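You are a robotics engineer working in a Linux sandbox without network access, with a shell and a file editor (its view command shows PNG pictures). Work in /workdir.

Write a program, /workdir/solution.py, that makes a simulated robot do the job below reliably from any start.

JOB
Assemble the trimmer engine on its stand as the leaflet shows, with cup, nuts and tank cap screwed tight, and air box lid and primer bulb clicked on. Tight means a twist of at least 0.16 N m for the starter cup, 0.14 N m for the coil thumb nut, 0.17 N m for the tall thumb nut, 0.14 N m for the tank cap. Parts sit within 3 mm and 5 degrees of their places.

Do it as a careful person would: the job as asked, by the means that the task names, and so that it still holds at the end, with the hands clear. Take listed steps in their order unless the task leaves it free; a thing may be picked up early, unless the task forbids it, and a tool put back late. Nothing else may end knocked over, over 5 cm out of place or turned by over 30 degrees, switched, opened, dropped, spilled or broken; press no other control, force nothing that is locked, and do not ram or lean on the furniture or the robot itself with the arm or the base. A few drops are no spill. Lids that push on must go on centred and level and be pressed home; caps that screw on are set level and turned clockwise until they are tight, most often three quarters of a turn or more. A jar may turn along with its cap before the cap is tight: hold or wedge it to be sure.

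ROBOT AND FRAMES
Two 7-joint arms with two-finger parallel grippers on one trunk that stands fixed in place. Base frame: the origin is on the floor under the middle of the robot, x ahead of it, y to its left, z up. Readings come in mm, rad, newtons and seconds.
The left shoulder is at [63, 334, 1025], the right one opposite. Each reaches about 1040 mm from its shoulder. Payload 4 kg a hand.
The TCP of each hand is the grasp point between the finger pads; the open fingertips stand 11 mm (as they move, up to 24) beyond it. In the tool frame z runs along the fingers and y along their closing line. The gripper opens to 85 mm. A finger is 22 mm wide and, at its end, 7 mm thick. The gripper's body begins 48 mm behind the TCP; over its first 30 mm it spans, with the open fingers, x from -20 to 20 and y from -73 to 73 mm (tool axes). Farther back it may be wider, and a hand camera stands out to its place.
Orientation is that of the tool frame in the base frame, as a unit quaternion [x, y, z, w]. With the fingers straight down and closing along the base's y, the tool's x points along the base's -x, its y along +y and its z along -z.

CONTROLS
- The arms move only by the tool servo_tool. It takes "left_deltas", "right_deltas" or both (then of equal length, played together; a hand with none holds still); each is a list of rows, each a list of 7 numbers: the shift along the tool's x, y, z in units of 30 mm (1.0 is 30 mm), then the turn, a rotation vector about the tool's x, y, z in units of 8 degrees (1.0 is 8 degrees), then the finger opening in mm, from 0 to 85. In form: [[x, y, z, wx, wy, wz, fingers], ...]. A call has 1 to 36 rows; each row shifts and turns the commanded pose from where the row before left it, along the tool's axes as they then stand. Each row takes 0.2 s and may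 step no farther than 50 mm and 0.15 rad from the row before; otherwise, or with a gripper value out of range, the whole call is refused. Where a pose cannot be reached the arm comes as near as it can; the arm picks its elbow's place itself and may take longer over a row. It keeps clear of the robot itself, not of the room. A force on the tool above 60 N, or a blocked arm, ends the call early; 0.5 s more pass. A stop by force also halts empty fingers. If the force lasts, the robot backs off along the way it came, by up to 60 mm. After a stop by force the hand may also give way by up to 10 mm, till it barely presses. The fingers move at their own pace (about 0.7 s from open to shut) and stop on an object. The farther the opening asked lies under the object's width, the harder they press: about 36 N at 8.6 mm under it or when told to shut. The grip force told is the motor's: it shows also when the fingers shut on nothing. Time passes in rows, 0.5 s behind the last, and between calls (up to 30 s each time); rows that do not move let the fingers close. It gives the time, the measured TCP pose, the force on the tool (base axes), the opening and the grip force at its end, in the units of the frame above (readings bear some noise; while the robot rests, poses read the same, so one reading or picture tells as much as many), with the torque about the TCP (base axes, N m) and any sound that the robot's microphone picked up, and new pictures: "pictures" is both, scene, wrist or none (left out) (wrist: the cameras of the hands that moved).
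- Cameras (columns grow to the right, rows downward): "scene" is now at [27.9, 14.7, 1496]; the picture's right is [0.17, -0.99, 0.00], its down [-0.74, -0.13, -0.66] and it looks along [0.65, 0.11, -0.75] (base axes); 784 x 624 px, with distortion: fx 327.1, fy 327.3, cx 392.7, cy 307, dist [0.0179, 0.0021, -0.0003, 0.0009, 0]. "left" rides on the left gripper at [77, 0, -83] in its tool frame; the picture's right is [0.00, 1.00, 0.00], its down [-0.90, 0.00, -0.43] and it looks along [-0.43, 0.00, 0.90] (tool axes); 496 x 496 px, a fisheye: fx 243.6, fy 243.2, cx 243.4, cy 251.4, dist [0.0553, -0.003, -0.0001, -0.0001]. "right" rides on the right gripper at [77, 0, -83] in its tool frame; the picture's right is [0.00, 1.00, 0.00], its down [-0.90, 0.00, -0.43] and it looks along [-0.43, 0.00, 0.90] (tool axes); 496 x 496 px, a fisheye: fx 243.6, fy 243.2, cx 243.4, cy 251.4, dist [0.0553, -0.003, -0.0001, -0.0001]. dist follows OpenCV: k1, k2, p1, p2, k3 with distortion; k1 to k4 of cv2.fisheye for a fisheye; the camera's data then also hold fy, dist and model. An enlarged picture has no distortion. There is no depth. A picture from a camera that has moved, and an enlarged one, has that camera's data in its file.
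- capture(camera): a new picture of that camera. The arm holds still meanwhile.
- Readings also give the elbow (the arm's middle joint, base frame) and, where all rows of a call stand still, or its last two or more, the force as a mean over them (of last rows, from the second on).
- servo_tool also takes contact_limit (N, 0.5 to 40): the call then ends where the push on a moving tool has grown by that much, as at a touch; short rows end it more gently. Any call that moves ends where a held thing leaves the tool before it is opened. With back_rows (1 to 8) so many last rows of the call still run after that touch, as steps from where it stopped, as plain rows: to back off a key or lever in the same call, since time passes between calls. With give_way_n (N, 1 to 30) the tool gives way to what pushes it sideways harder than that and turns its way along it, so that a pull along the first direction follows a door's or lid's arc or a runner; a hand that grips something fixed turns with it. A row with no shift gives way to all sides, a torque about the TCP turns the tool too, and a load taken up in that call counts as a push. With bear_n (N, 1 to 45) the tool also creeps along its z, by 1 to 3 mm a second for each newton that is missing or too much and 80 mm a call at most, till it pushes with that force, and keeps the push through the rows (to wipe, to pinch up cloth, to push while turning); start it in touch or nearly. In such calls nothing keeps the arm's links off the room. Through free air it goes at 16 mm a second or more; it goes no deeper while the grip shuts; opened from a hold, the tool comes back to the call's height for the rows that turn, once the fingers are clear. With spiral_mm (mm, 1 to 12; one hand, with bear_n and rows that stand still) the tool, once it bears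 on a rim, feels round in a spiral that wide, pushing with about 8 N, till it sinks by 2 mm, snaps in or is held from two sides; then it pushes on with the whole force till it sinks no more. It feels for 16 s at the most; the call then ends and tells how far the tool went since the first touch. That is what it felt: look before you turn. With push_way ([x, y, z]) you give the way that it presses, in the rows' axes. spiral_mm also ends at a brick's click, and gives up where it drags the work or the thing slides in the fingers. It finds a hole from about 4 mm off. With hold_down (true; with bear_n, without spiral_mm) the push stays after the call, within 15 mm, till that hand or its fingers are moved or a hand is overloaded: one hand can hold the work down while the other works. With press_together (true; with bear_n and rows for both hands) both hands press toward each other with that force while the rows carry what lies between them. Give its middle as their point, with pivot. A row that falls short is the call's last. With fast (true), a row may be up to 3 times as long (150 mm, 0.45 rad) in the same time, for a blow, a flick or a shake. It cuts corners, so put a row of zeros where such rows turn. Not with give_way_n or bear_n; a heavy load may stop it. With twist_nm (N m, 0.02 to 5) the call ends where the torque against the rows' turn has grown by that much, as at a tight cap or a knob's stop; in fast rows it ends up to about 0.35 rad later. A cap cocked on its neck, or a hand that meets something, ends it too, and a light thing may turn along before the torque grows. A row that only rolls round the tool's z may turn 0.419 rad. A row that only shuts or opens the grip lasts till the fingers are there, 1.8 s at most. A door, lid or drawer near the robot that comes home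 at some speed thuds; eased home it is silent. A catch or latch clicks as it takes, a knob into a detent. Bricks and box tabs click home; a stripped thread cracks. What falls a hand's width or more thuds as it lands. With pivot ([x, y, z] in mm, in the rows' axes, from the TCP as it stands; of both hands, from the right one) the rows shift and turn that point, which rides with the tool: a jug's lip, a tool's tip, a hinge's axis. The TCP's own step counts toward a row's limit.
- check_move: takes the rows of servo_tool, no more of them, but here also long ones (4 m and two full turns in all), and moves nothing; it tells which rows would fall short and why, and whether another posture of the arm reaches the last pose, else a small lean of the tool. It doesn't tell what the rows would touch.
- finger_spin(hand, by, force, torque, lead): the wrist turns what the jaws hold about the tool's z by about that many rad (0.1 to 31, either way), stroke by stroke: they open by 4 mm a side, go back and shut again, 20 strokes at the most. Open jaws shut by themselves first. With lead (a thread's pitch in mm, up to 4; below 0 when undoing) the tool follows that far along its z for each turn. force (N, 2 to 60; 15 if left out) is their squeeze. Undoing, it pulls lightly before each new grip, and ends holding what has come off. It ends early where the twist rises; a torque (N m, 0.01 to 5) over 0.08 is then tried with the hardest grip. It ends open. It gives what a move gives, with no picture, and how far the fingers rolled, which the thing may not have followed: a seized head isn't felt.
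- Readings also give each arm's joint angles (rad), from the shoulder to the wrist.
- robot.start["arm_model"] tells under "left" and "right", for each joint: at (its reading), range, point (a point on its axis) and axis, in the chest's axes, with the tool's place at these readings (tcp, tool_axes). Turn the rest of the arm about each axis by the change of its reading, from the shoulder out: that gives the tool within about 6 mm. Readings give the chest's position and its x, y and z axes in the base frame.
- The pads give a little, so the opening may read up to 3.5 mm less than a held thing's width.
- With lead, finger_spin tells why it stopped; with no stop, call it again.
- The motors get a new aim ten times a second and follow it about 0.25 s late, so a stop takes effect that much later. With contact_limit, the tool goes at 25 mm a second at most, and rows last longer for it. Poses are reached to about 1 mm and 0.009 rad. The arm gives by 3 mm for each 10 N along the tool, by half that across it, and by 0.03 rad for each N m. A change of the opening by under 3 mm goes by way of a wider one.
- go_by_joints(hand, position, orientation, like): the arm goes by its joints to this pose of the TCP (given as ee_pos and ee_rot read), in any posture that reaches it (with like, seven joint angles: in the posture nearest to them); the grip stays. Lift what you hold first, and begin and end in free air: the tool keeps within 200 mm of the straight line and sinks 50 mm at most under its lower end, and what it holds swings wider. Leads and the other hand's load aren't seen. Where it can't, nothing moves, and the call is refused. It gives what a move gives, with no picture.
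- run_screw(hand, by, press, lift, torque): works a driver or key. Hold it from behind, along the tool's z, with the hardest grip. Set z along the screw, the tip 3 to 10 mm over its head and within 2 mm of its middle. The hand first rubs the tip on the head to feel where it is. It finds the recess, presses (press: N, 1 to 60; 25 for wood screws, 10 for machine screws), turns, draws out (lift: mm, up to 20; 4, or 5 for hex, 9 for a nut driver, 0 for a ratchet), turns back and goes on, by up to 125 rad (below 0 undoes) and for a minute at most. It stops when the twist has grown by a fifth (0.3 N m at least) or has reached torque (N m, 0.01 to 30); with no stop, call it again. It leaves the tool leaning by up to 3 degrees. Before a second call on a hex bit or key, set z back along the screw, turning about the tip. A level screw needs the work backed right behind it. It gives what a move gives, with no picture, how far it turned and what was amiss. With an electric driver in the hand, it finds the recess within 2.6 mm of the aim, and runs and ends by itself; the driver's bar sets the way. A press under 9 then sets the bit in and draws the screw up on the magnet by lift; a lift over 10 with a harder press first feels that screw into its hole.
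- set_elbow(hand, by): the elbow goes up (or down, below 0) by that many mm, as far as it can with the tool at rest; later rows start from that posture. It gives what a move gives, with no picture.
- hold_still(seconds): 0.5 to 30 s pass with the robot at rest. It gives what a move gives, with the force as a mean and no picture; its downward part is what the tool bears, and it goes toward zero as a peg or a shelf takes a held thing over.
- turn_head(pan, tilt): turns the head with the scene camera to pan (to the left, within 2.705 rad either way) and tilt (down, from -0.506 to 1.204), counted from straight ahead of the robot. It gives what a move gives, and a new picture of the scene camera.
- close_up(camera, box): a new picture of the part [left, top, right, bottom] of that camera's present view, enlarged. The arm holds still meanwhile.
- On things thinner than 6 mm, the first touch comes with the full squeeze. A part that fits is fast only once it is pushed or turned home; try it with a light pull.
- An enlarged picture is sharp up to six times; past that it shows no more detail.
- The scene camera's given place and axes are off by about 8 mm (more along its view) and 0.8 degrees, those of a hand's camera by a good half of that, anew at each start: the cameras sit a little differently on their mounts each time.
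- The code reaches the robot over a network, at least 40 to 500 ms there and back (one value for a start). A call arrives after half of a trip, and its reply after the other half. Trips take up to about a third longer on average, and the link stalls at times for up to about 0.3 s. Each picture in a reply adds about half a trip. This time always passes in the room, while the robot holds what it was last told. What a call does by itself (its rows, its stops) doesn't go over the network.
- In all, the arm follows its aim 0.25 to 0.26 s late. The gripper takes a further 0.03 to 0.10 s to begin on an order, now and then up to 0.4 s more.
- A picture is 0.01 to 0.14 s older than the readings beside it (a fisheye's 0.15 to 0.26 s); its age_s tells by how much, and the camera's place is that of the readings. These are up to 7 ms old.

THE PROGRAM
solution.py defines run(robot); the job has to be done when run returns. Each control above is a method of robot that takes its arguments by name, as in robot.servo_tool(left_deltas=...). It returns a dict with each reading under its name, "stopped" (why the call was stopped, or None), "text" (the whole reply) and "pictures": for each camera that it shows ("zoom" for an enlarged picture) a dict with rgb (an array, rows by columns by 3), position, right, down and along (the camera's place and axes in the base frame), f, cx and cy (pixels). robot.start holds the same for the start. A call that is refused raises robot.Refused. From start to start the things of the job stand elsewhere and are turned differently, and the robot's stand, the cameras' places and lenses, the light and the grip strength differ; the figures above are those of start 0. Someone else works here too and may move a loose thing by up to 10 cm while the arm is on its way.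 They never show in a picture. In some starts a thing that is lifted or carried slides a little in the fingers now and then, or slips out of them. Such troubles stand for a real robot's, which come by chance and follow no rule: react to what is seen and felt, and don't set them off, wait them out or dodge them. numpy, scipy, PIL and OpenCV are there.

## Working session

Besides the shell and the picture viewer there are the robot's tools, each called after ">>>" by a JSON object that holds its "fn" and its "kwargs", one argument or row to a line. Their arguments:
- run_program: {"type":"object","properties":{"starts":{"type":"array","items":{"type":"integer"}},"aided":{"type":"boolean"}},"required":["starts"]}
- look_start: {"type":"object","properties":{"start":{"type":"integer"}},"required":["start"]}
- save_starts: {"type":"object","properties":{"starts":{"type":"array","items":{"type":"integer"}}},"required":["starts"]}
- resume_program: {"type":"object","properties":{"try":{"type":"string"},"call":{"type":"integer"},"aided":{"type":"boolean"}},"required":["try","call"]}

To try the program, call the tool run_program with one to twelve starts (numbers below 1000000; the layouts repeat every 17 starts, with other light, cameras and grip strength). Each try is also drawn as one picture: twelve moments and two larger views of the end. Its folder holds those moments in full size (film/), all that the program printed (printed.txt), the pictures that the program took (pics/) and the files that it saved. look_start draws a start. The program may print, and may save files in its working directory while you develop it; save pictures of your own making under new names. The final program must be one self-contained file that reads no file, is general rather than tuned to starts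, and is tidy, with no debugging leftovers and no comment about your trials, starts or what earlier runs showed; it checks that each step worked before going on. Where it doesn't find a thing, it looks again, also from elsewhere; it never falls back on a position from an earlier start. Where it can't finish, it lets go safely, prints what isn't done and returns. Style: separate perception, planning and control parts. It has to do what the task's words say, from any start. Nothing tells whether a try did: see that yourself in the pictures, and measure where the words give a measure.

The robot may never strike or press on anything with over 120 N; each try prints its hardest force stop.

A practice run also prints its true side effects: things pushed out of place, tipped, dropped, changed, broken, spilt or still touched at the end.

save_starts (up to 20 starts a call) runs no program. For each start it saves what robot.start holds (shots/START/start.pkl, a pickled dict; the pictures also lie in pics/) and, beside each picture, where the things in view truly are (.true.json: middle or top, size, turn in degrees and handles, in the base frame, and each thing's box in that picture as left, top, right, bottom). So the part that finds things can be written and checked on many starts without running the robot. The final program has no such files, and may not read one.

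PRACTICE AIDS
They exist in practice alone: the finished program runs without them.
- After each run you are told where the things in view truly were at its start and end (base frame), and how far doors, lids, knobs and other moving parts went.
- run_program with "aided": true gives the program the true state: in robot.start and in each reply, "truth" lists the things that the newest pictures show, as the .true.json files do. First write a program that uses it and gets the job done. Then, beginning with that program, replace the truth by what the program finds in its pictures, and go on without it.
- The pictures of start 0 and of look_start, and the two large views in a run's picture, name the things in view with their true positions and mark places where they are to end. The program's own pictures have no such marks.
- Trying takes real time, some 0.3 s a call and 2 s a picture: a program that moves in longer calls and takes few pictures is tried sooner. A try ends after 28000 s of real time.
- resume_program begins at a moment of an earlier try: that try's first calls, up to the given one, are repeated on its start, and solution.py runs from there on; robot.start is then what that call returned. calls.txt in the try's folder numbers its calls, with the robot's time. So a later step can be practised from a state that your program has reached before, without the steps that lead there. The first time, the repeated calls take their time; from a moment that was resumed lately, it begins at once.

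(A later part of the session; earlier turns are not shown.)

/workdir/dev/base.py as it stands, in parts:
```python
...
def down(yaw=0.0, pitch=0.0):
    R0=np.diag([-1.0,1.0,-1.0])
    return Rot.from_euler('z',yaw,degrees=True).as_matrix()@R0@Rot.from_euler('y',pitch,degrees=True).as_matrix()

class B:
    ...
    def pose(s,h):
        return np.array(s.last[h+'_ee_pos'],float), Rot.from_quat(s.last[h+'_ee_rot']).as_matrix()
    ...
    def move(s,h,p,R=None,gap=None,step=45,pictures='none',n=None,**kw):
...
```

View /workdir/runs/003_start0/film.png

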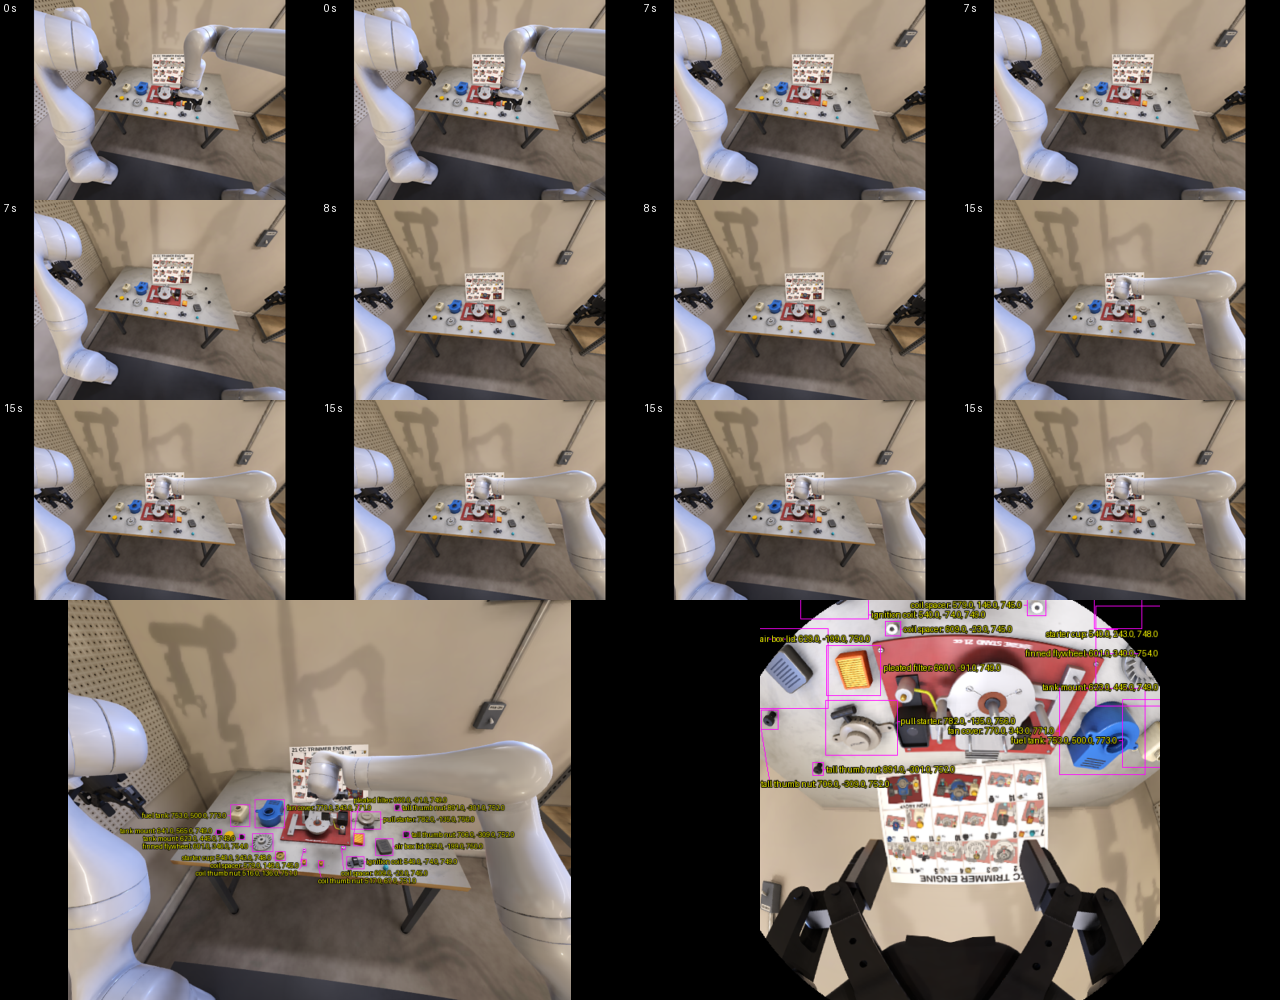

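View /workdir/runs/003_start0/pics/005_zoom.png

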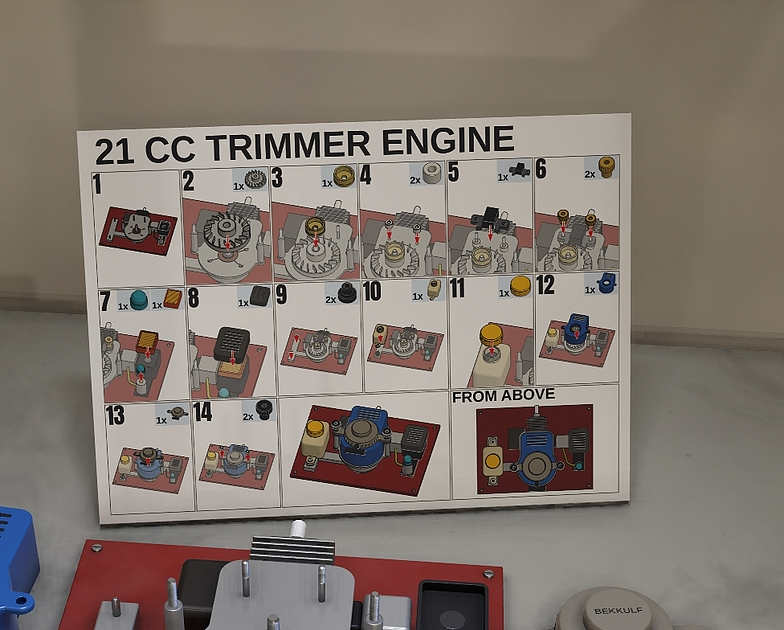

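View /workdir/runs/003_start0/pics/006_zoom.png

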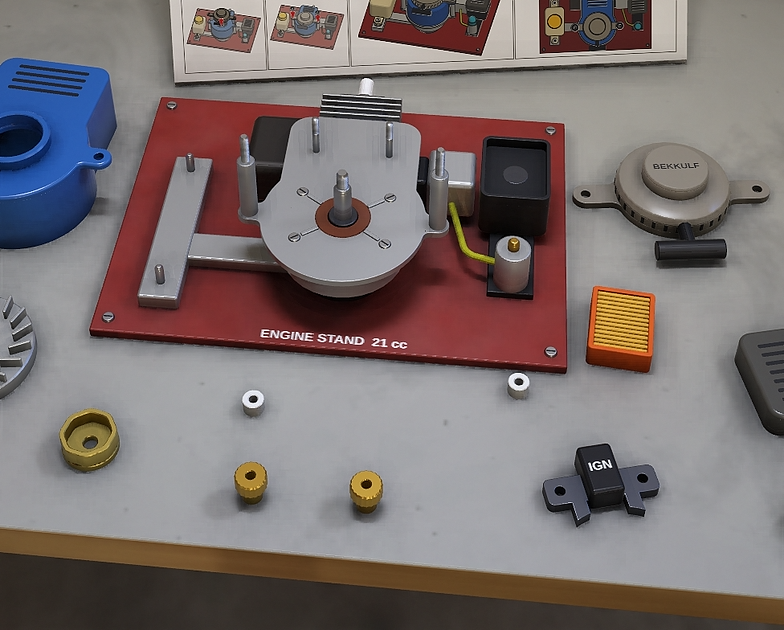

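```bash
cd /workdir; cat >> dev/base.py <<'E'

def cam_of(p):
    return np.array(p['position'],float), np.array([p['right'],p['down'],p['along']],float)
def fish_project(p,X):
    C,R=cam_of(p); q=(np.atleast_2d(X)-C)@R.T
    r=np.hypot(q[:,0],q[:,1]); th=np.arctan2(r,q[:,2]); k=p['dist']
    td=th*(1+k[0]*th**2+k[1]*th**4+k[2]*th**6+k[3]*th**8)
    s=td/np.maximum(r,1e-9)
    return np.c_[p['cx']+p['f']*q[:,0]*s, p['cy']+p['fy']*q[:,1]*s]
def zoom_at(b,h,X,half):
    """half: half-size in mm"""
    p0,R0=b.pose(h); st=b.r.start['pictures'][h]
    ps,Rs=np.array(b.r.start[h+'_ee_pos']),Rot.from_quat(b.r.start[h+'_ee_rot']).as_matrix()
    C,R=cam_of(st); Ct=Rs.T@(C-ps); Rt=R@Rs
    Rn=Rt@R0.T
    p=dict(st,position=p0+R0@Ct,right=Rn[0],down=Rn[1],along=Rn[2])
    uv=fish_project(p,X)[0]; d=np.linalg.norm(np.array(X)-p['position'])
    hp=max(41,half/d*p['f'])
    box=[int(max(0,uv[0]-hp)),int(max(0,uv[1]-hp)),int(min(496,uv[0]+hp)),int(min(496,uv[1]+hp))]
    r=b.r.close_up(camera=h,box=box)
    z=r['pictures']['zoom']; print('zoom',box,z['f'],z['cx'],z['cy'],z['rgb'].shape,z['along'])
    return z
E
python3 - <<'E'
import json,numpy as np
p=json.load(open('/workdir/runs/003_start0/pics/005_zoom.json'))
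def ray(p,u,v): return np.array(p['right'])*(u-p['cx'])/p['f']+np.array(p['down'])*(v-p['cy'])/p['f']+np.array(p['along'])
def hit(p,u,v,z):
    d=ray(p,u,v);C=np.array(p['position']);return C+d*(z-C[2])/d[2]
print(hit(p,100,525,740),hit(p,630,503,740))
p=json.load(open('/workdir/runs/003_start0/pics/006_zoom.json'))
for n,u,v,z in [('bl',165,98,748),('br',565,124,748),('fl',90,332,748),('fr',567,368,748),('shaft',343,215,790)]: print(n,hit(p,u,v,z))
E
```

```text
[874.06943472 243.09094064 740.        ] [ 941.43491249 -170.20519287  740.        ]
bl [847.53983993 244.89985535 748.        ]
br [848.88172444 -68.85846951 748.        ]
fl [615.75257465 247.78250841 748.        ]
fr [617.81286892 -67.86259606 748.        ]
shaft [698.55193347  87.06431904 790.        ]
```

```bash
cd /workdir; cat dev/base.py > solution.py; cat >> solution.py <<'E'
def run(robot):
    b=B(robot)
    b.move('left',[400,600,1100],down())
    b.move('right',[720,40,1050],down(0,-30),pictures='wrist')
    A=np.array([874,243,740.]);Bq=np.array([941,-170,740.]);up=np.array([0.30,0.05,0.95])*297
    for v in (0.72,0.45,0.17):
        for u in (0.17,0.5,0.83):
            zoom_at(b,'right',A+(Bq-A)*u+up*v,75)
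    # stand
    for (p,yaw,pitch) in (([735,90,960],0,0),([760,90,930],0,20),([640,90,880],0,-30),([735,0,900],60,0),([735,180,900],-60,0)):
        b.move('right',p,down(yaw,pitch),pictures='wrist')
        zoom_at(b,'right',[735,90,770],170)
        zoom_at(b,'right',[700,87,800],50)
        zoom_at(b,'right',[775,87,800],60)
        zoom_at(b,'right',[720,-25,790],70)
        zoom_at(b,'right',[720,200,760],70)
E
```

```text
(no output)
```

>>> {"fn": "run_program", "kwargs": {
  "starts": [0]
}}

```text
start 0: the program ran to its end; ended at 39 s after 41 calls; force stops 0; side effects: none; picture: runs/004_start0/film.png
truly, at the start (base frame, mm): finned flywheel middle [601.0, 340.0, 754.0], turned -71.0 degrees; coil spacer middle [579.0, 146.0, 745.0], turned -87.0 degrees; coil spacer middle [609.0, -23.0, 745.0], turned -116.0 degrees; ignition coil middle [540.0, -74.0, 749.0], turned -75.0 degrees; fan cover middle [770.0, 343.0, 771.0], turned -95.0 degrees; pull starter middle [782.0, -135.0, 756.0], turned -82.0 degrees; pleated filter middle [660.0, -91.0, 749.0], turned -95.0 degrees; tank mount middle [623.0, 445.0, 749.0], turned -109.0 degrees; tank mount middle [641.0, 565.0, 749.0], turned -112.0 degrees; fuel tank middle [753.0, 500.0, 773.0], turned -98.0 degrees; starter cup middle [540.0, 243.0, 748.0], turned -104.0 degrees; coil thumb nut middle [516.0, 136.0, 751.0], turned -110.0 degrees; coil thumb nut middle [517.0, 67.0, 751.0], turned -129.0 degrees; tall thumb nut middle [706.0, -309.0, 752.0], turned -94.0 degrees; tall thumb nut middle [891.0, -301.0, 752.0], turned -60.0 degrees; air box lid middle [629.0, -199.0, 750.0], turned -75.0 degrees
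truly, at the end (base frame, mm): finned flywheel middle [601.0, 340.0, 754.0], turned -71.0 degrees; coil spacer middle [579.0, 146.0, 745.0], turned -87.0 degrees; coil spacer middle [609.0, -23.0, 745.0], turned -116.0 degrees; ignition coil middle [540.0, -74.0, 749.0], turned -75.0 degrees; fan cover middle [770.0, 343.0, 771.0], turned -95.0 degrees; pull starter middle [782.0, -135.0, 756.0], turned -82.0 degrees; pleated filter middle [660.0, -91.0, 749.0], turned -95.0 degrees; tank mount middle [623.0, 445.0, 749.0], turned -109.0 degrees; tank mount middle [641.0, 565.0, 749.0], turned -112.0 degrees; fuel tank middle [753.0, 500.0, 773.0], turned -98.0 degrees; starter cup middle [540.0, 243.0, 748.0], turned -104.0 degrees; coil thumb nut middle [516.0, 136.0, 751.0], turned -110.0 degrees; coil thumb nut middle [517.0, 67.0, 751.0], turned -129.0 degrees; tall thumb nut middle [706.0, -309.0, 752.0], turned -94.0 degrees; tall thumb nut middle [891.0, -301.0, 752.0], turned -60.0 degrees; air box lid middle [629.0, -199.0, 750.0], turned -75.0 degrees
 (496, 496, 3) [ 0.7172  0.0019 -0.6969]
zoom [228, 79, 314, 165] 1028.0 106.8 874.8 (496, 496, 3) [ 0.7172  0.002  -0.6968]
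zoom [220, 133, 314, 227] 1142.9 124.7 611.4 (496, 496, 3) [ 0.7171  0.0019 -0.6969]
zoom [119, 82, 230, 193] 771.6 520.2 684.1 (496, 496, 3) [ 0.7171  0.0019 -0.697 ]
zoom [302, 86, 398, 182] 812.2 -197.6 736.8 (496, 496, 3) [ 0.7171  0.002  -0.6969]
move right [760.  90. 930.] err [-35.2 -34.6  89. ] [  0.   -40.28   0.  ] None F [-0.2, 1.1, 0.1] gap 85.3 t 17.6
zoom [141, 13, 398, 270] 286.2 185.6 471.1 (496, 496, 3) [ 0.7167  0.0021 -0.6975]
zoom [228, 79, 315, 165] 1025.8 104.5 873.9 (496, 496, 3) [ 0.7166  0.0019 -0.6976]
zoom [221, 133, 315, 227] 1140.2 119.7 610.5 (496, 496, 3) [ 0.7165  0.0019 -0.6977]
zoom [119, 82, 230, 193] 771.6 520.2 684.1 (496, 496, 3) [ 0.7165  0.002  -0.6977]
zoom [303, 87, 399, 182] 820.5 -206.3 739.6 (496, 496, 3) [ 0.7166  0.002  -0.6976]
move right [640.  90. 880.] err [-0.9  0.9 -1. ] [ 0.25  0.34 -0.05] None F [-0.2, 0.5, 0.3] gap 85.3 t 23.7
zoom [75, 83, 407, 416] 262.6 252.8 251.8 (496, 496, 3) [ 0.8199  0.0025 -0.5725]
zoom [177, 195, 297, 315] 967.6 275.2 232.5 (496, 496, 3) [ 0.8198  0.0024 -0.5725]
zoom [184, 239, 293, 348] 1044.6 270.7 54.2 (496, 496, 3) [ 0.8199  0.0025 -0.5725]
zoom [57, 191, 192, 325] 673.7 639.6 224.1 (496, 496, 3) [ 0.8199  0.0025 -0.5725]
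zoom [282, 169, 410, 297] 751.3 -120.2 318.4 (496, 496, 3) [ 0.8199  0.0025 -0.5725]
move right [735.   0. 900.] err [-30.3  28.7  -5.8] [  5.17  -8.72 -18.83] None F [0.2, 0.2, 0.2] gap 85.3 t 30.2
zoom [108, 98, 444, 433] 236.7 182.3 217.7 (496, 496, 3) [ 0.4652  0.3395 -0.8176]
zoom [246, 204, 363, 320] 937.7 -10.2 201.6 (496, 496, 3) [ 0.4652  0.3396 -0.8176]
zoom [186, 246, 306, 366] 926.9 236.5 20.6 (496, 496, 3) [ 0.4651  0.3395 -0.8176]
zoom [97, 102, 273, 278] 549.7 419.9 428.7 (496, 496, 3) [ 0.4651  0.3395 -0.8176]
zoom [291, 247, 399, 355] 869.7 -172.0 34.0 (496, 496, 3) [ 0.4651  0.3395 -0.8176]
move right [735. 180. 900.] err [ -25.9 -120.3   -4.5] [-4.4  -8.13 81.  ] None F [0.6, -0.4, 0.0] gap 85.3 t 35.5
zoom [87, 65, 443, 422] 217.0 204.6 264.5 (496, 496, 3) [ 0.5269  0.1841 -0.8297]
zoom [218, 163, 346, 291] 868.9 94.5 345.8 (496, 496, 3) [ 0.527   0.1843 -0.8296]
zoom [183, 229, 310, 356] 883.1 235.2 84.6 (496, 496, 3) [ 0.527   0.1843 -0.8296]
zoom [61, 115, 225, 280] 535.2 536.5 411.2 (496, 496, 3) [ 0.527   0.1842 -0.8296]
zoom [300, 200, 420, 320] 774.1 -182.8 213.4 (496, 496, 3) [ 0.527   0.1842 -0.8296]
```

```bash
cd /workdir; grep move runs/004_start0/printed.txt; ls runs/004_start0/pics | grep png | tr '\n' ' '; cat > dev/mont.py <<'E'
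import sys,cv2,numpy as np
def mont(files,out,cols=3,rot=False,size=None,label=True):
    ims=[]
    for f in files:
        im=cv2.imread(f) if isinstance(f,str) else f
        if rot: im=cv2.rotate(im,cv2.ROTATE_180)
        if size:
            k=size/max(im.shape[:2]); im=cv2.resize(im,None,fx=k,fy=k,interpolation=cv2.INTER_AREA if k<1 else cv2.INTER_CUBIC)
        if label and isinstance(f,str): cv2.putText(im,f.split('/')[-1][:3],(3,16),0,0.55,(0,0,255),2)
        ims.append(im)
    H=max(i.shape[0] for i in ims);W=max(i.shape[1] for i in ims)
    rows=(len(ims)+cols-1)//cols
    M=np.zeros((rows*H,cols*W,3),np.uint8)
    for k,im in enumerate(ims): M[k//cols*H:k//cols*H+im.shape[0],k%cols*W:k%cols*W+im.shape[1]]=im
    cv2.imwrite(out,M)
if __name__=='__main__':
    import glob,argparse
    a=argparse.ArgumentParser();a.add_argument('run');a.add_argument('ids',nargs='+');a.add_argument('-c',type=int,default=3);a.add_argument('-r',action='store_true');a.add_argument('-s',type=int);a.add_argument('-o',default='/workdir/dev/m.png')
    a=a.parse_args()
    d=glob.glob(f'/workdir/runs/{int(a.run):03d}_*')[0]
    fs=[]
    for i in a.ids:
        lo,hi=(i.split('-')+[i])[:2]
        for k in range(int(lo),int(hi)+1): fs+=sorted(glob.glob(f'{d}/pics/{k:03d}_*.png'))
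    mont(fs,a.o,a.c,a.r,a.s)
E
```

```text
move left [ 400.  600. 1100.] err [ 1.7 -1.  -0.3] [ 0.   -0.11  0.  ] None F [0.2, 0.8, -0.1] gap 85.2 t 2.4
move right [ 720.   40. 1050.] err [ 0.6 -1.7  0.2] [-0.19  0.2  -0.17] None F [0.3, 0.3, -0.9] gap 85.3 t 5.1
move right [735.  90. 960.] err [-10.2 -34.5  59.6] [  0.12 -20.28   0.  ] None F [0.6, -0.1, -0.2] gap 85.3 t 13.1
move right [760.  90. 930.] err [-35.2 -34.6  89. ] [  0.   -40.28   0.  ] None F [-0.2, 1.1, 0.1] gap 85.3 t 17.6
move right [640.  90. 880.] err [-0.9  0.9 -1. ] [ 0.25  0.34 -0.05] None F [-0.2, 0.5, 0.3] gap 85.3 t 23.7
move right [735.   0. 900.] err [-30.3  28.7  -5.8] [  5.17  -8.72 -18.83] None F [0.2, 0.2, 0.2] gap 85.3 t 30.2
move right [735. 180. 900.] err [ -25.9 -120.3   -4.5] [-4.4  -8.13 81.  ] None F [0.6, -0.4, 0.0] gap 85.3 t 35.5
000_left.png 000_right.png 000_scene.png 002_right.png 004_zoom.png 005_zoom.png 006_zoom.png 007_zoom.png 008_zoom.png 009_zoom.png 010_zoom.png 011_zoom.png 012_zoom.png 014_right.png 015_zoom.png 016_zoom.png 017_zoom.png 018_zoom.png 019_zoom.png 021_right.png 022_zoom.png 023_zoom.png 024_zoom.png 025_zoom.png 026_zoom.png 027_right.png 029_zoom.png 030_zoom.png 031_zoom.png 032_zoom.png 033_zoom.png 034_right.png 036_zoom.png 037_zoom.png 038_zoom.png 039_zoom.png 040_zoom.png 041_right.png 042_zoom.png 044_zoom.png 045_zoom.png 046_zoom.png 047_zoom.png 
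```

```bash
cd /workdir; python3 dev/mont.py 4 4-12 -r
```

```text
(no output)
```

View /workdir/dev/m.png

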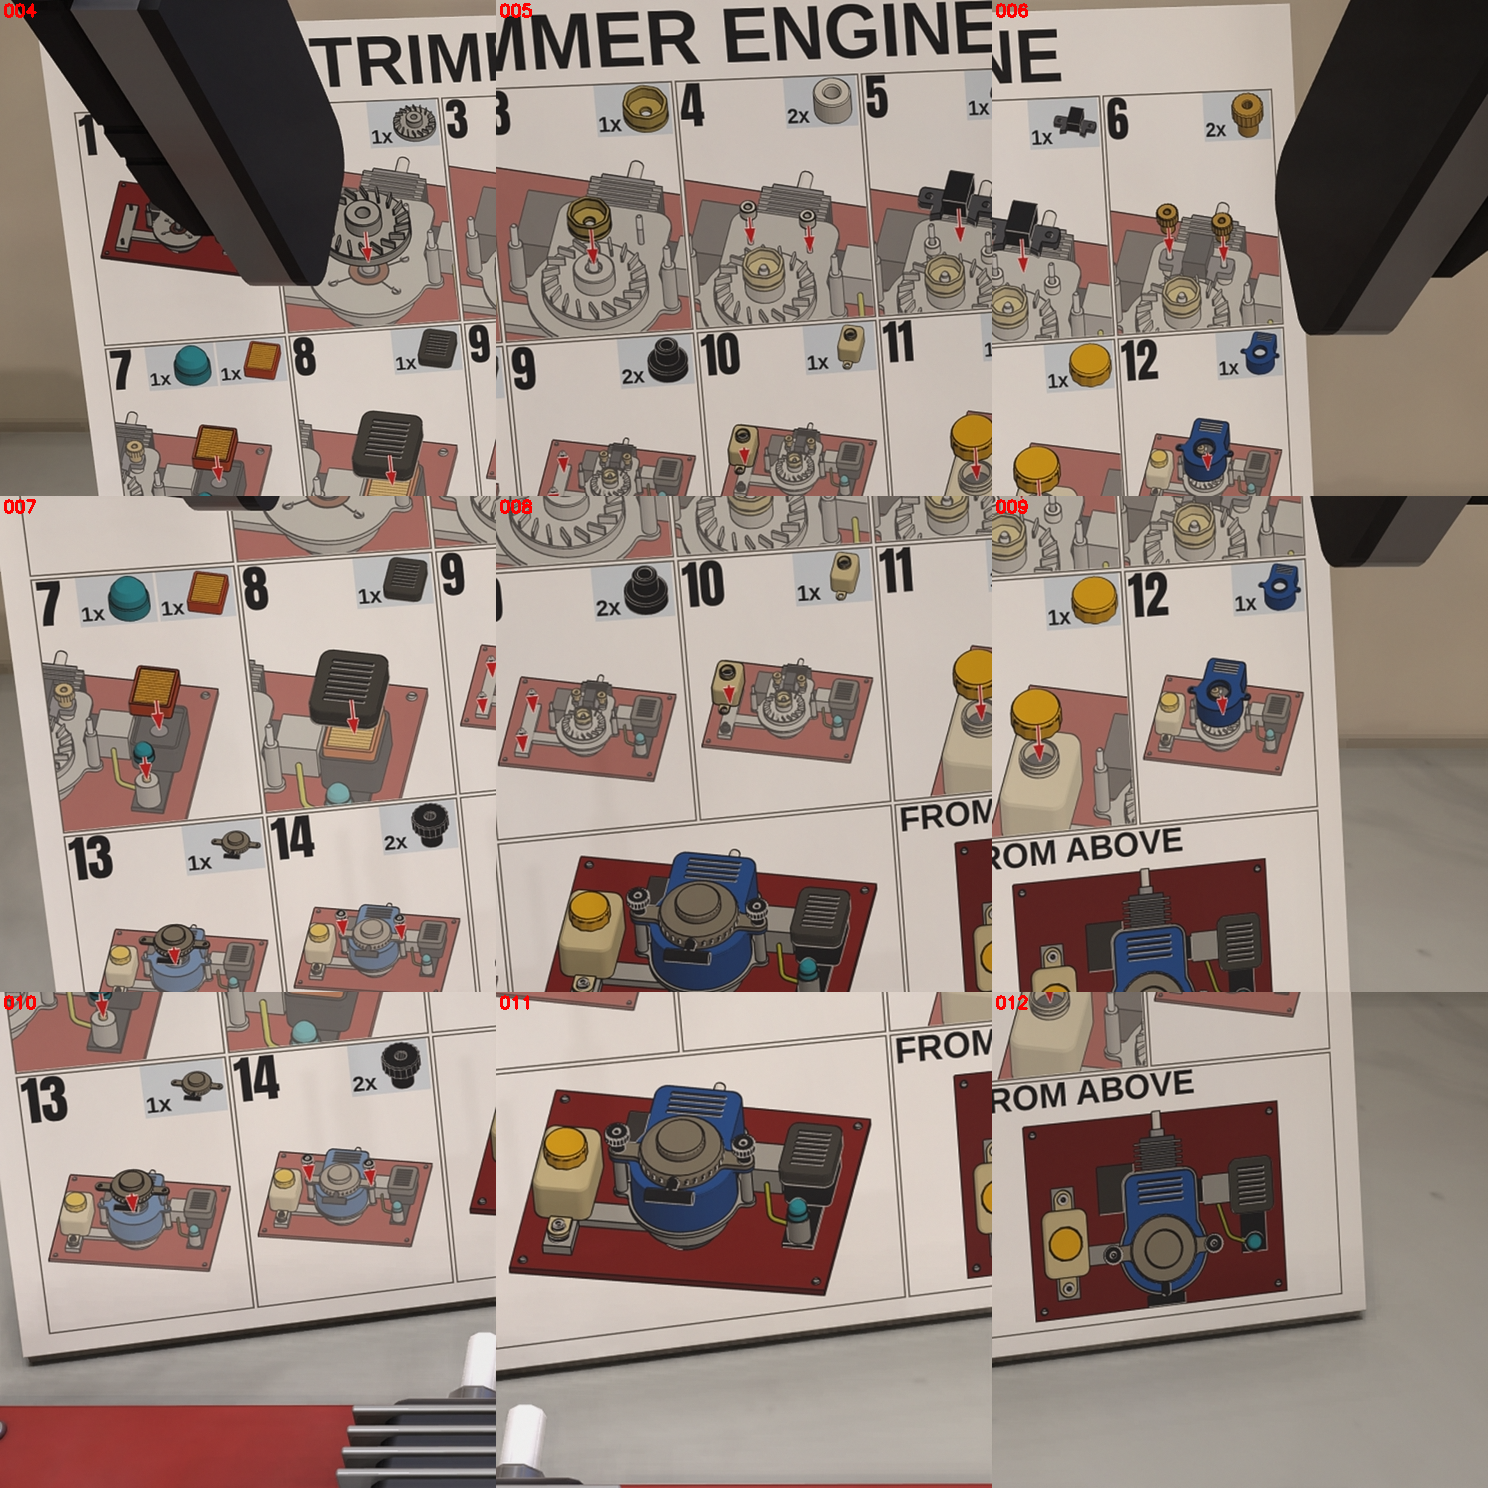

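```bash
cd /workdir; python3 dev/mont.py 4 27-33 37-38 -r
```

```text
(no output)
```

View /workdir/dev/m.png

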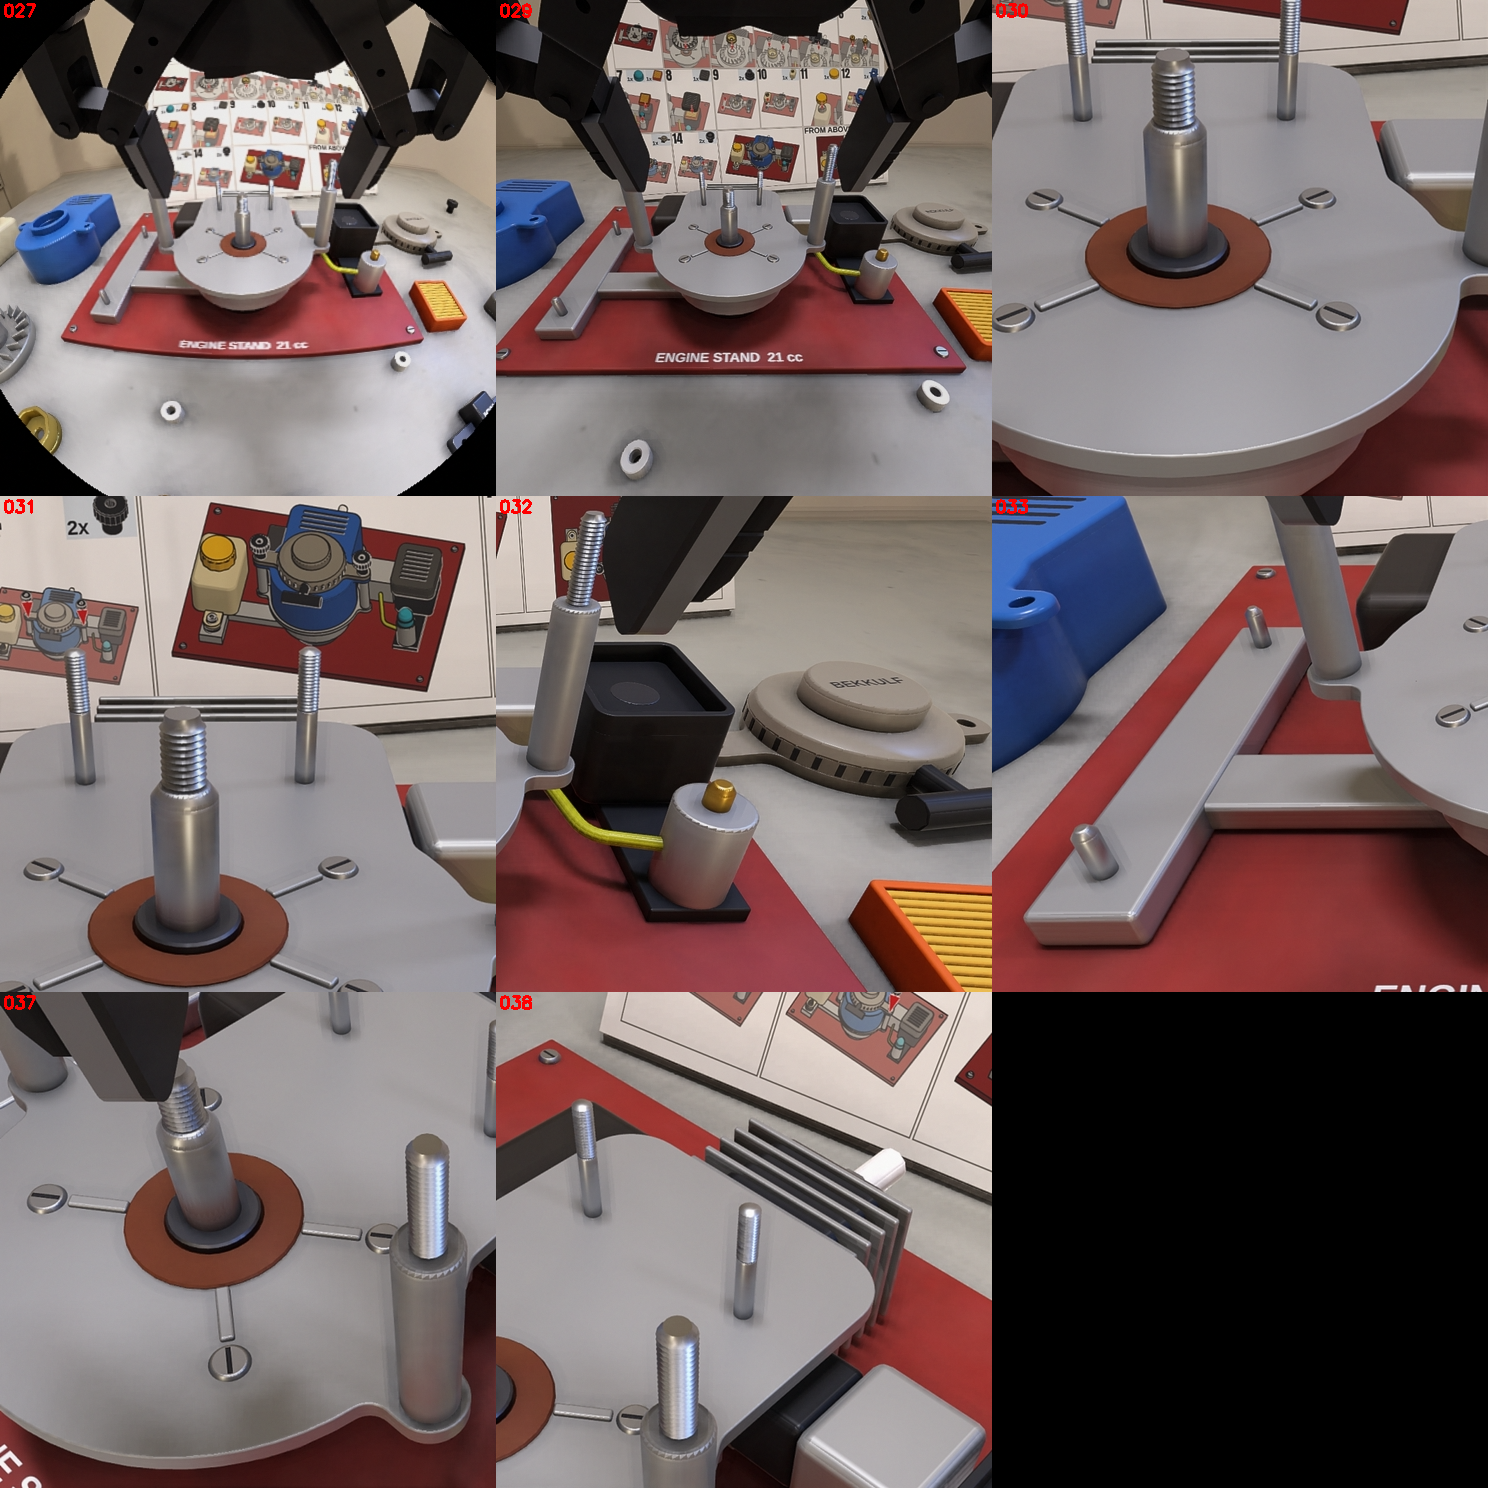

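```bash
cd /workdir; cat > dev/geo.py <<'E'
import json,glob,numpy as np,cv2,pickle
from scipy.spatial.transform import Rotation as Rot
np.set_printoptions(suppress=True,precision=2,linewidth=170)
def rundir(run): return glob.glob(f'/workdir/runs/{int(run):03d}_*')[0]
def pic(run,k,cam=None):
    f=[x for x in sorted(glob.glob(f'{rundir(run)}/pics/{k:03d}_*.png')) if cam is None or cam in x.split('/')[-1]][0]
    p=json.load(open(f[:-4]+'.json')); p['rgb']=cv2.imread(f)[:,:,::-1].copy(); return p
def ray(p,u,v):
    d=np.array(p['right'])*(u-p['cx'])/p['f']+np.array(p['down'])*(v-p['cy'])/p['f']+np.array(p['along']); return d/np.linalg.norm(d)
def hit(p,u,v,z):
    d=ray(p,u,v);C=np.array(p['position']);return C+d*(z-C[2])/d[2]
def tri(obs):
    A=np.zeros((3,3));b=np.zeros(3)
    for p,u,v in obs:
        d=ray(p,u,v);M=np.eye(3)-np.outer(d,d);A+=M;b+=M@np.array(p['position'])
    X=np.linalg.solve(A,b)
    return X,[round(float(np.linalg.norm(np.cross(X-p['position'],ray(p,u,v)))),1) for p,u,v in obs]
E
python3 - <<'E'
import sys; sys.path.insert(0,'/workdir/dev')
from geo import *
def o(k,x,y): return (pic(4,k),495-x%496,495-y%496)
print('stud L top',tri([o(31,76,652),o(38,583,1105)]))
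print('stud R top',tri([o(31,310,651),o(38,750,1208)]))
print('stud L foot',tri([o(31,86,780),o(38,593,1212)]))
print('stud R foot',tri([o(31,305,779),o(38,744,1314)]))
print('shaft',tri([o(30,1174,56),o(37,172,1066)]))
print('tall R top',tri([o(32,593,516),o(37,428,1144)]))
print('screw',tri([o(30,1338,316),o(37,230,1362)]))
for s in (0,1,5):
  d=pickle.load(open(f'/workdir/shots/{s}/start.pkl','rb'))
  for h in ('left','right'):
    m=d['arm_model'][h]
    P=np.array(m['point']);A=np.array(m['axis']);q=np.array(m['at'])
    # bring to zero
    T=np.eye(4);outP=[];outA=[]
    for i in range(7):
        outP.append(T[:3,:3]@P[i]+T[:3,3]);outA.append(T[:3,:3]@A[i])
        R=Rot.from_rotvec(-A[i]/np.linalg.norm(A[i])*q[i]).as_matrix();M=np.eye(4);M[:3,:3]=R;M[:3,3]=P[i]-R@P[i];T=T@M
    print(s,h,np.array(outP).round(1).tolist(),np.array(outA).round(3).tolist(),T[:3,:3]@m['tcp']+T[:3,3],(T[:3,:3]@np.array(m['tool_axes']).T).round(3).tolist(),d['chest position'],d['chest axes'])
E
```

```text
stud L top (array([758.42, 124.61, 832.67]), [0.5, 0.5])
stud R top (array([758.21,  72.73, 832.9 ]), [0.7, 0.7])
stud L foot (array([758.29, 124.92, 801.3 ]), [0.5, 0.5])
stud R foot (array([758.3 ,  72.48, 801.29]), [0.5, 0.5])
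shaft (array([696.75,  98.61, 844.12]), [0.8, 0.8])
tall R top (array([696.54,  34.58, 870.98]), [0.9, 0.9])
screw (array([674.96,  68.33, 801.28]), [0.8, 0.8])
0 left [[60.0, 330.0, -128.4], [60.0, 335.4, 0.0], [60.0, 341.8, 210.3], [60.0, 335.4, 420.8], [60.0, 329.0, 629.2], [60.0, 328.9, 735.1], [60.0, 328.7, 902.6]] [[0.0, 0.0, -1.0], [-0.0, 1.0, 0.0], [-0.0, 0.0, 1.0], [0.0, 1.0, 0.0], [-0.0, -0.0, 1.0], [0.0, 1.0, -0.0], [-0.0, 0.0, 1.0]] [  59.93  328.64 1044.61] [[-1.0, -0.0, -0.0], [0.0, -1.0, 0.0], [-0.0, 0.0, 1.0]] [-0.0, -0.2, 1024.7] [[1.0, 0.0, 0.0], [0.0, 1.0, 0.0], [0.0, 0.0, 1.0]]
0 right [[60.0, -330.0, -128.4], [60.0, -335.4, -0.0], [60.0, -341.8, 210.4], [60.0, -335.4, 420.8], [60.0, -329.0, 629.2], [60.0, -328.8, 735.1], [59.9, -328.6, 902.6]] [[0.0, 0.0, 1.0], [-0.0, 1.0, 0.0], [0.0, 0.0, -1.0], [0.0, 1.0, 0.0], [-0.0, -0.0, -1.0], [0.0, 1.0, -0.0], [0.0, -0.0, -1.0]] [  60.01 -328.59 1044.61] [[-1.0, -0.0, -0.0], [0.0, -1.0, 0.0], [-0.0, 0.0, 1.0]] [-0.0, -0.2, 1024.7] [[1.0, 0.0, 0.0], [0.0, 1.0, 0.0], [0.0, 0.0, 1.0]]
1 left [[60.0, 330.0, -128.4], [60.0, 335.4, 0.0], [60.0, 341.8, 210.4], [60.0, 335.4, 420.8], [60.1, 329.0, 629.2], [60.0, 328.9, 735.1], [60.0, 328.7, 902.6]] [[0.0, 0.0, -1.0], [-0.0, 1.0, 0.0], [-0.0, 0.0, 1.0], [0.0, 1.0, -0.0], [-0.0, 0.0, 1.0], [0.0, 1.0, -0.0], [-0.0, 0.0, 1.0]] [  60.05  328.81 1044.62] [[-1.0, -0.0, -0.0], [0.0, -1.0, 0.0], [-0.0, 0.0, 1.0]] [-0.0, 0.1, 1024.8] [[1.0, 0.0, 0.0], [0.0, 1.0, 0.0], [0.0, 0.0, 1.0]]
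1 right [[60.0, -330.0, -128.4], [60.0, -335.3, 0.0], [60.0, -341.7, 210.4], [59.9, -335.4, 420.7], [59.9, -329.0, 629.2], [59.9, -328.8, 735.2], [59.9, -328.7, 902.7]] [[0.0, 0.0, 1.0], [0.0, 1.0, 0.0], [0.0, 0.0, -1.0], [0.0, 1.0, 0.0], [0.0, 0.0, -1.0], [-0.0, 1.0, 0.0], [-0.0, 0.0, -1.0]] [  59.93 -328.66 1044.67] [[-1.0, -0.0, 0.0], [0.0, -1.0, -0.0], [0.0, -0.0, 1.0]] [-0.0, 0.1, 1024.8] [[1.0, 0.0, 0.0], [0.0, 1.0, 0.0], [0.0, 0.0, 1.0]]
5 left [[60.0, 330.0, -128.4], [60.0, 335.4, 0.0], [59.9, 341.8, 210.4], [59.9, 335.4, 420.7], [59.9, 329.0, 629.2], [59.9, 328.8, 735.1], [59.9, 328.7, 902.6]] [[0.0, 0.0, -1.0], [0.0, 1.0, 0.0], [-0.0, 0.0, 1.0], [-0.0, 1.0, -0.0], [-0.0, 0.0, 1.0], [-0.0, 1.0, -0.0], [-0.0, 0.0, 1.0]] [  59.83  328.66 1044.61] [[-1.0, 0.0, -0.0], [-0.0, -1.0, 0.0], [-0.0, 0.0, 1.0]] [-0.2, -0.2, 1024.9] [[1.0, 0.0, 0.0], [0.0, 1.0, 0.0], [0.0, 0.0, 1.0]]
5 right [[60.0, -330.0, -128.4], [60.0, -335.4, 0.0], [60.0, -341.8, 210.4], [60.0, -335.3, 420.7], [60.0, -329.0, 629.2], [60.0, -328.9, 735.1], [60.0, -328.6, 902.6]] [[0.0, 0.0, 1.0], [0.0, 1.0, 0.0], [-0.0, 0.0, -1.0], [-0.0, 1.0, 0.0], [-0.0, 0.0, -1.0], [-0.0, 1.0, -0.0], [-0.0, -0.0, -1.0]] [  59.98 -328.57 1044.57] [[-1.0, 0.0, 0.0], [-0.0, -1.0, 0.0], [0.0, 0.0, 1.0]] [-0.2, -0.2, 1024.9] [[1.0, 0.0, 0.0], [0.0, 1.0, 0.0], [0.0, 0.0, 1.0]]
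```

```bash
cd /workdir; cat > dev/base.py <<'E'
import numpy as np, cv2, os, sys, time, pickle
from scipy.spatial.transform import Rotation as Rot
np.set_printoptions(suppress=True,precision=2,linewidth=170)
SH={'left':np.array([60,330,1025.]),'right':np.array([60,-330,1025.])}
def Rz(a): return Rot.from_euler('z',a,degrees=True).as_matrix()
def Ry(a): return Rot.from_euler('y',a,degrees=True).as_matrix()
def hand(az,tilt):
    """camera side faces azimuth az; fingers lean forward by tilt"""
    return Rz(az)@np.diag([1.,-1,-1])@Ry(tilt)
def azim(h,p): d=np.array(p)-SH[h]; return np.degrees(np.arctan2(d[1],d[0]))
def reach(h,p,R): return np.linalg.norm(np.array(p)-309.5*R[:,2]-SH[h])
CAM=np.array([77,0,-83.])
class B:
    def __init__(s,robot):
        s.r=robot; s.last=robot.start; s.gap={'left':85,'right':85}; s.log=[]
    def pose(s,h):
        return np.array(s.last[h+'_ee_pos'],float), Rot.from_quat(s.last[h+'_ee_rot']).as_matrix()
    def rows(s,h,p,R,gap=None,step=45,ang=0.14,n=None):
        p0,R0=s.pose(h)
        if gap is not None: s.gap[h]=gap
        rv=Rot.from_matrix(R0.T@R).as_rotvec()
        n=n or max(1,int(np.ceil(max(np.linalg.norm(p-p0)/step,np.linalg.norm(rv)/ang))))
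        out=[];Rc=R0
        for i in range(n):
            d=Rc.T@(p-p0)/n
            out.append([*(d/30),*(np.degrees(rv/n)/8),s.gap[h]])
            Rc=Rc@Rot.from_rotvec(rv/n).as_matrix()
        return [[float(x) for x in r] for r in out]
    def report(s,h,p,R,tag='move'):
        q,Q=s.pose(h)
        print(tag,h,np.round(p,1),'err',(q-p).round(1),np.degrees(Rot.from_matrix(Q@R.T).as_rotvec()).round(2),s.last['stopped'],'F',s.last[h+'_wrist_force'],'gap',s.last[h+'_finger_gap'],'t',s.last['time_s'],'q',np.round(s.last[h+'_joint angles'],1),'reach %.0f'%reach(h,p,R))
    def move(s,h,p,R=None,gap=None,step=45,pictures='none',n=None,still=0,**kw):
        p=np.array(p,float)
        if R is None: R=s.pose(h)[1]
        rows=s.rows(h,p,R,gap,step,n=n)+[[0,0,0,0,0,0,s.gap[h]]]*still
        while rows:
            s.last=s.r.servo_tool(**{h+'_deltas':rows[:36]},pictures=pictures,**kw); rows=rows[36:]
            if s.last['stopped']: break
        s.report(h,p,R)
        return s.last
    def joints(s,h,p,R):
        az=np.radians(azim(h,p))
        like=[-az if h=='left' else az,0.4,0,1.4,0,1.3,0]
        s.last=s.r.go_by_joints(hand=h,position=[float(x) for x in p],orientation=Rot.from_matrix(R).as_quat().tolist(),like=like)
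        s.report(h,np.array(p),R,'joints')
    def zoom(s,h,X,half):
        p0,R0=s.pose(h); st=s.r.start['pictures'][h]
        ps,Rs=np.array(s.r.start[h+'_ee_pos']),Rot.from_quat(s.r.start[h+'_ee_rot']).as_matrix()
        C,R=cam_of(st); Ct=Rs.T@(C-ps); Rt=R@Rs
        Rn=Rt@R0.T
        p=dict(st,position=p0+R0@Ct,right=Rn[0],down=Rn[1],along=Rn[2])
        uv=fish_project(p,X)[0]; d=np.linalg.norm(np.array(X)-p['position'])
        hp=max(41,np.arctan(half/d)*p['f'])
        box=[int(max(0,uv[0]-hp)),int(max(0,uv[1]-hp)),int(min(496,uv[0]+hp)),int(min(496,uv[1]+hp))]
        r=s.r.close_up(camera=h,box=box)
        return r['pictures']['zoom']
    def keep(s,tag,h,z):
        s.log.append(dict(tag=tag,hand=h,pic=z,read={k:v for k,v in s.last.items() if k.startswith(h)}))
    def dump(s): pickle.dump(s.log,open('log.pkl','wb'))
def cam_of(p):
    return np.array(p['position'],float), np.array([p['right'],p['down'],p['along']],float)
def fish_project(p,X):
    C,R=cam_of(p); q=(np.atleast_2d(X)-C)@R.T
    r=np.hypot(q[:,0],q[:,1]); th=np.arctan2(r,q[:,2]); k=p['dist']
    td=th*(1+k[0]*th**2+k[1]*th**4+k[2]*th**6+k[3]*th**8)
    s=td/np.maximum(r,1e-9)
    return np.c_[p['cx']+p['f']*q[:,0]*s, p['cy']+p['fy']*q[:,1]*s]
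def view_pose(X,az,tilt,dist,off=0):
    """target seen off degrees from the optical axis (toward the picture's top)"""
    R=hand(az,tilt); a=np.radians(25.5-off); d=R@np.array([-np.sin(a),0,np.cos(a)])
    return np.array(X)-dist*d-R@CAM,R
E
cat dev/base.py > solution.py; cat >> solution.py <<'E'
def run(robot):
    b=B(robot)
    b.joints('right',[330,-560,1050],hand(-40,10))
    b.joints('left',[350,520,1050],hand(30,10))
    r=robot.turn_head(pan=0.15,tilt=0.8)
    b.keep('scene','scene',r['pictures']['scene'])
    S=np.array([715,99,800.])
    p,R=view_pose(S,-20,25,240)
    b.move('left',p,R)
    for i in range(3): b.move('left',p,R)
    for i in range(3):
        b.last=robot.servo_tool(left_deltas=[[0,0,0,0,0,0,85]],pictures='none'); b.report('left',p,R,'zero')
    for d in ([0.3,0,0],[0.6,0,0],[0.6,0.5,0],[0,0,0],[0,0,-20],[0,0,-20]): b.move('left',p+d,R,still=2)
    for h,views in (('left',[(-20,25,240),(-20,0,230),(-20,50,250),(40,25,240),(-80,25,240),(80,5,230),(-110,5,230),(-20,-15,240)]),('right',[(35,25,240),(35,50,250),(-20,35,240),(90,35,240),(35,10,240)])):
        for az,t,d in views:
            p,R=view_pose(S,az,t,d)
            if reach(h,p,R)>728: print('skip',h,az,t,reach(h,p,R)); continue
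            b.move(h,p,R,still=2)
            b.keep('wide',h,b.zoom(h,S,190))
            b.keep('deck',h,b.zoom(h,[715,99,810],85))
            b.keep('box',h,b.zoom(h,[735,-20,780],70))
            b.keep('rail',h,b.zoom(h,[710,215,760],75))
        if h=='left': b.move('left',[350,520,1050],hand(30,10))
    b.dump()
E
```

```text
(no output)
```

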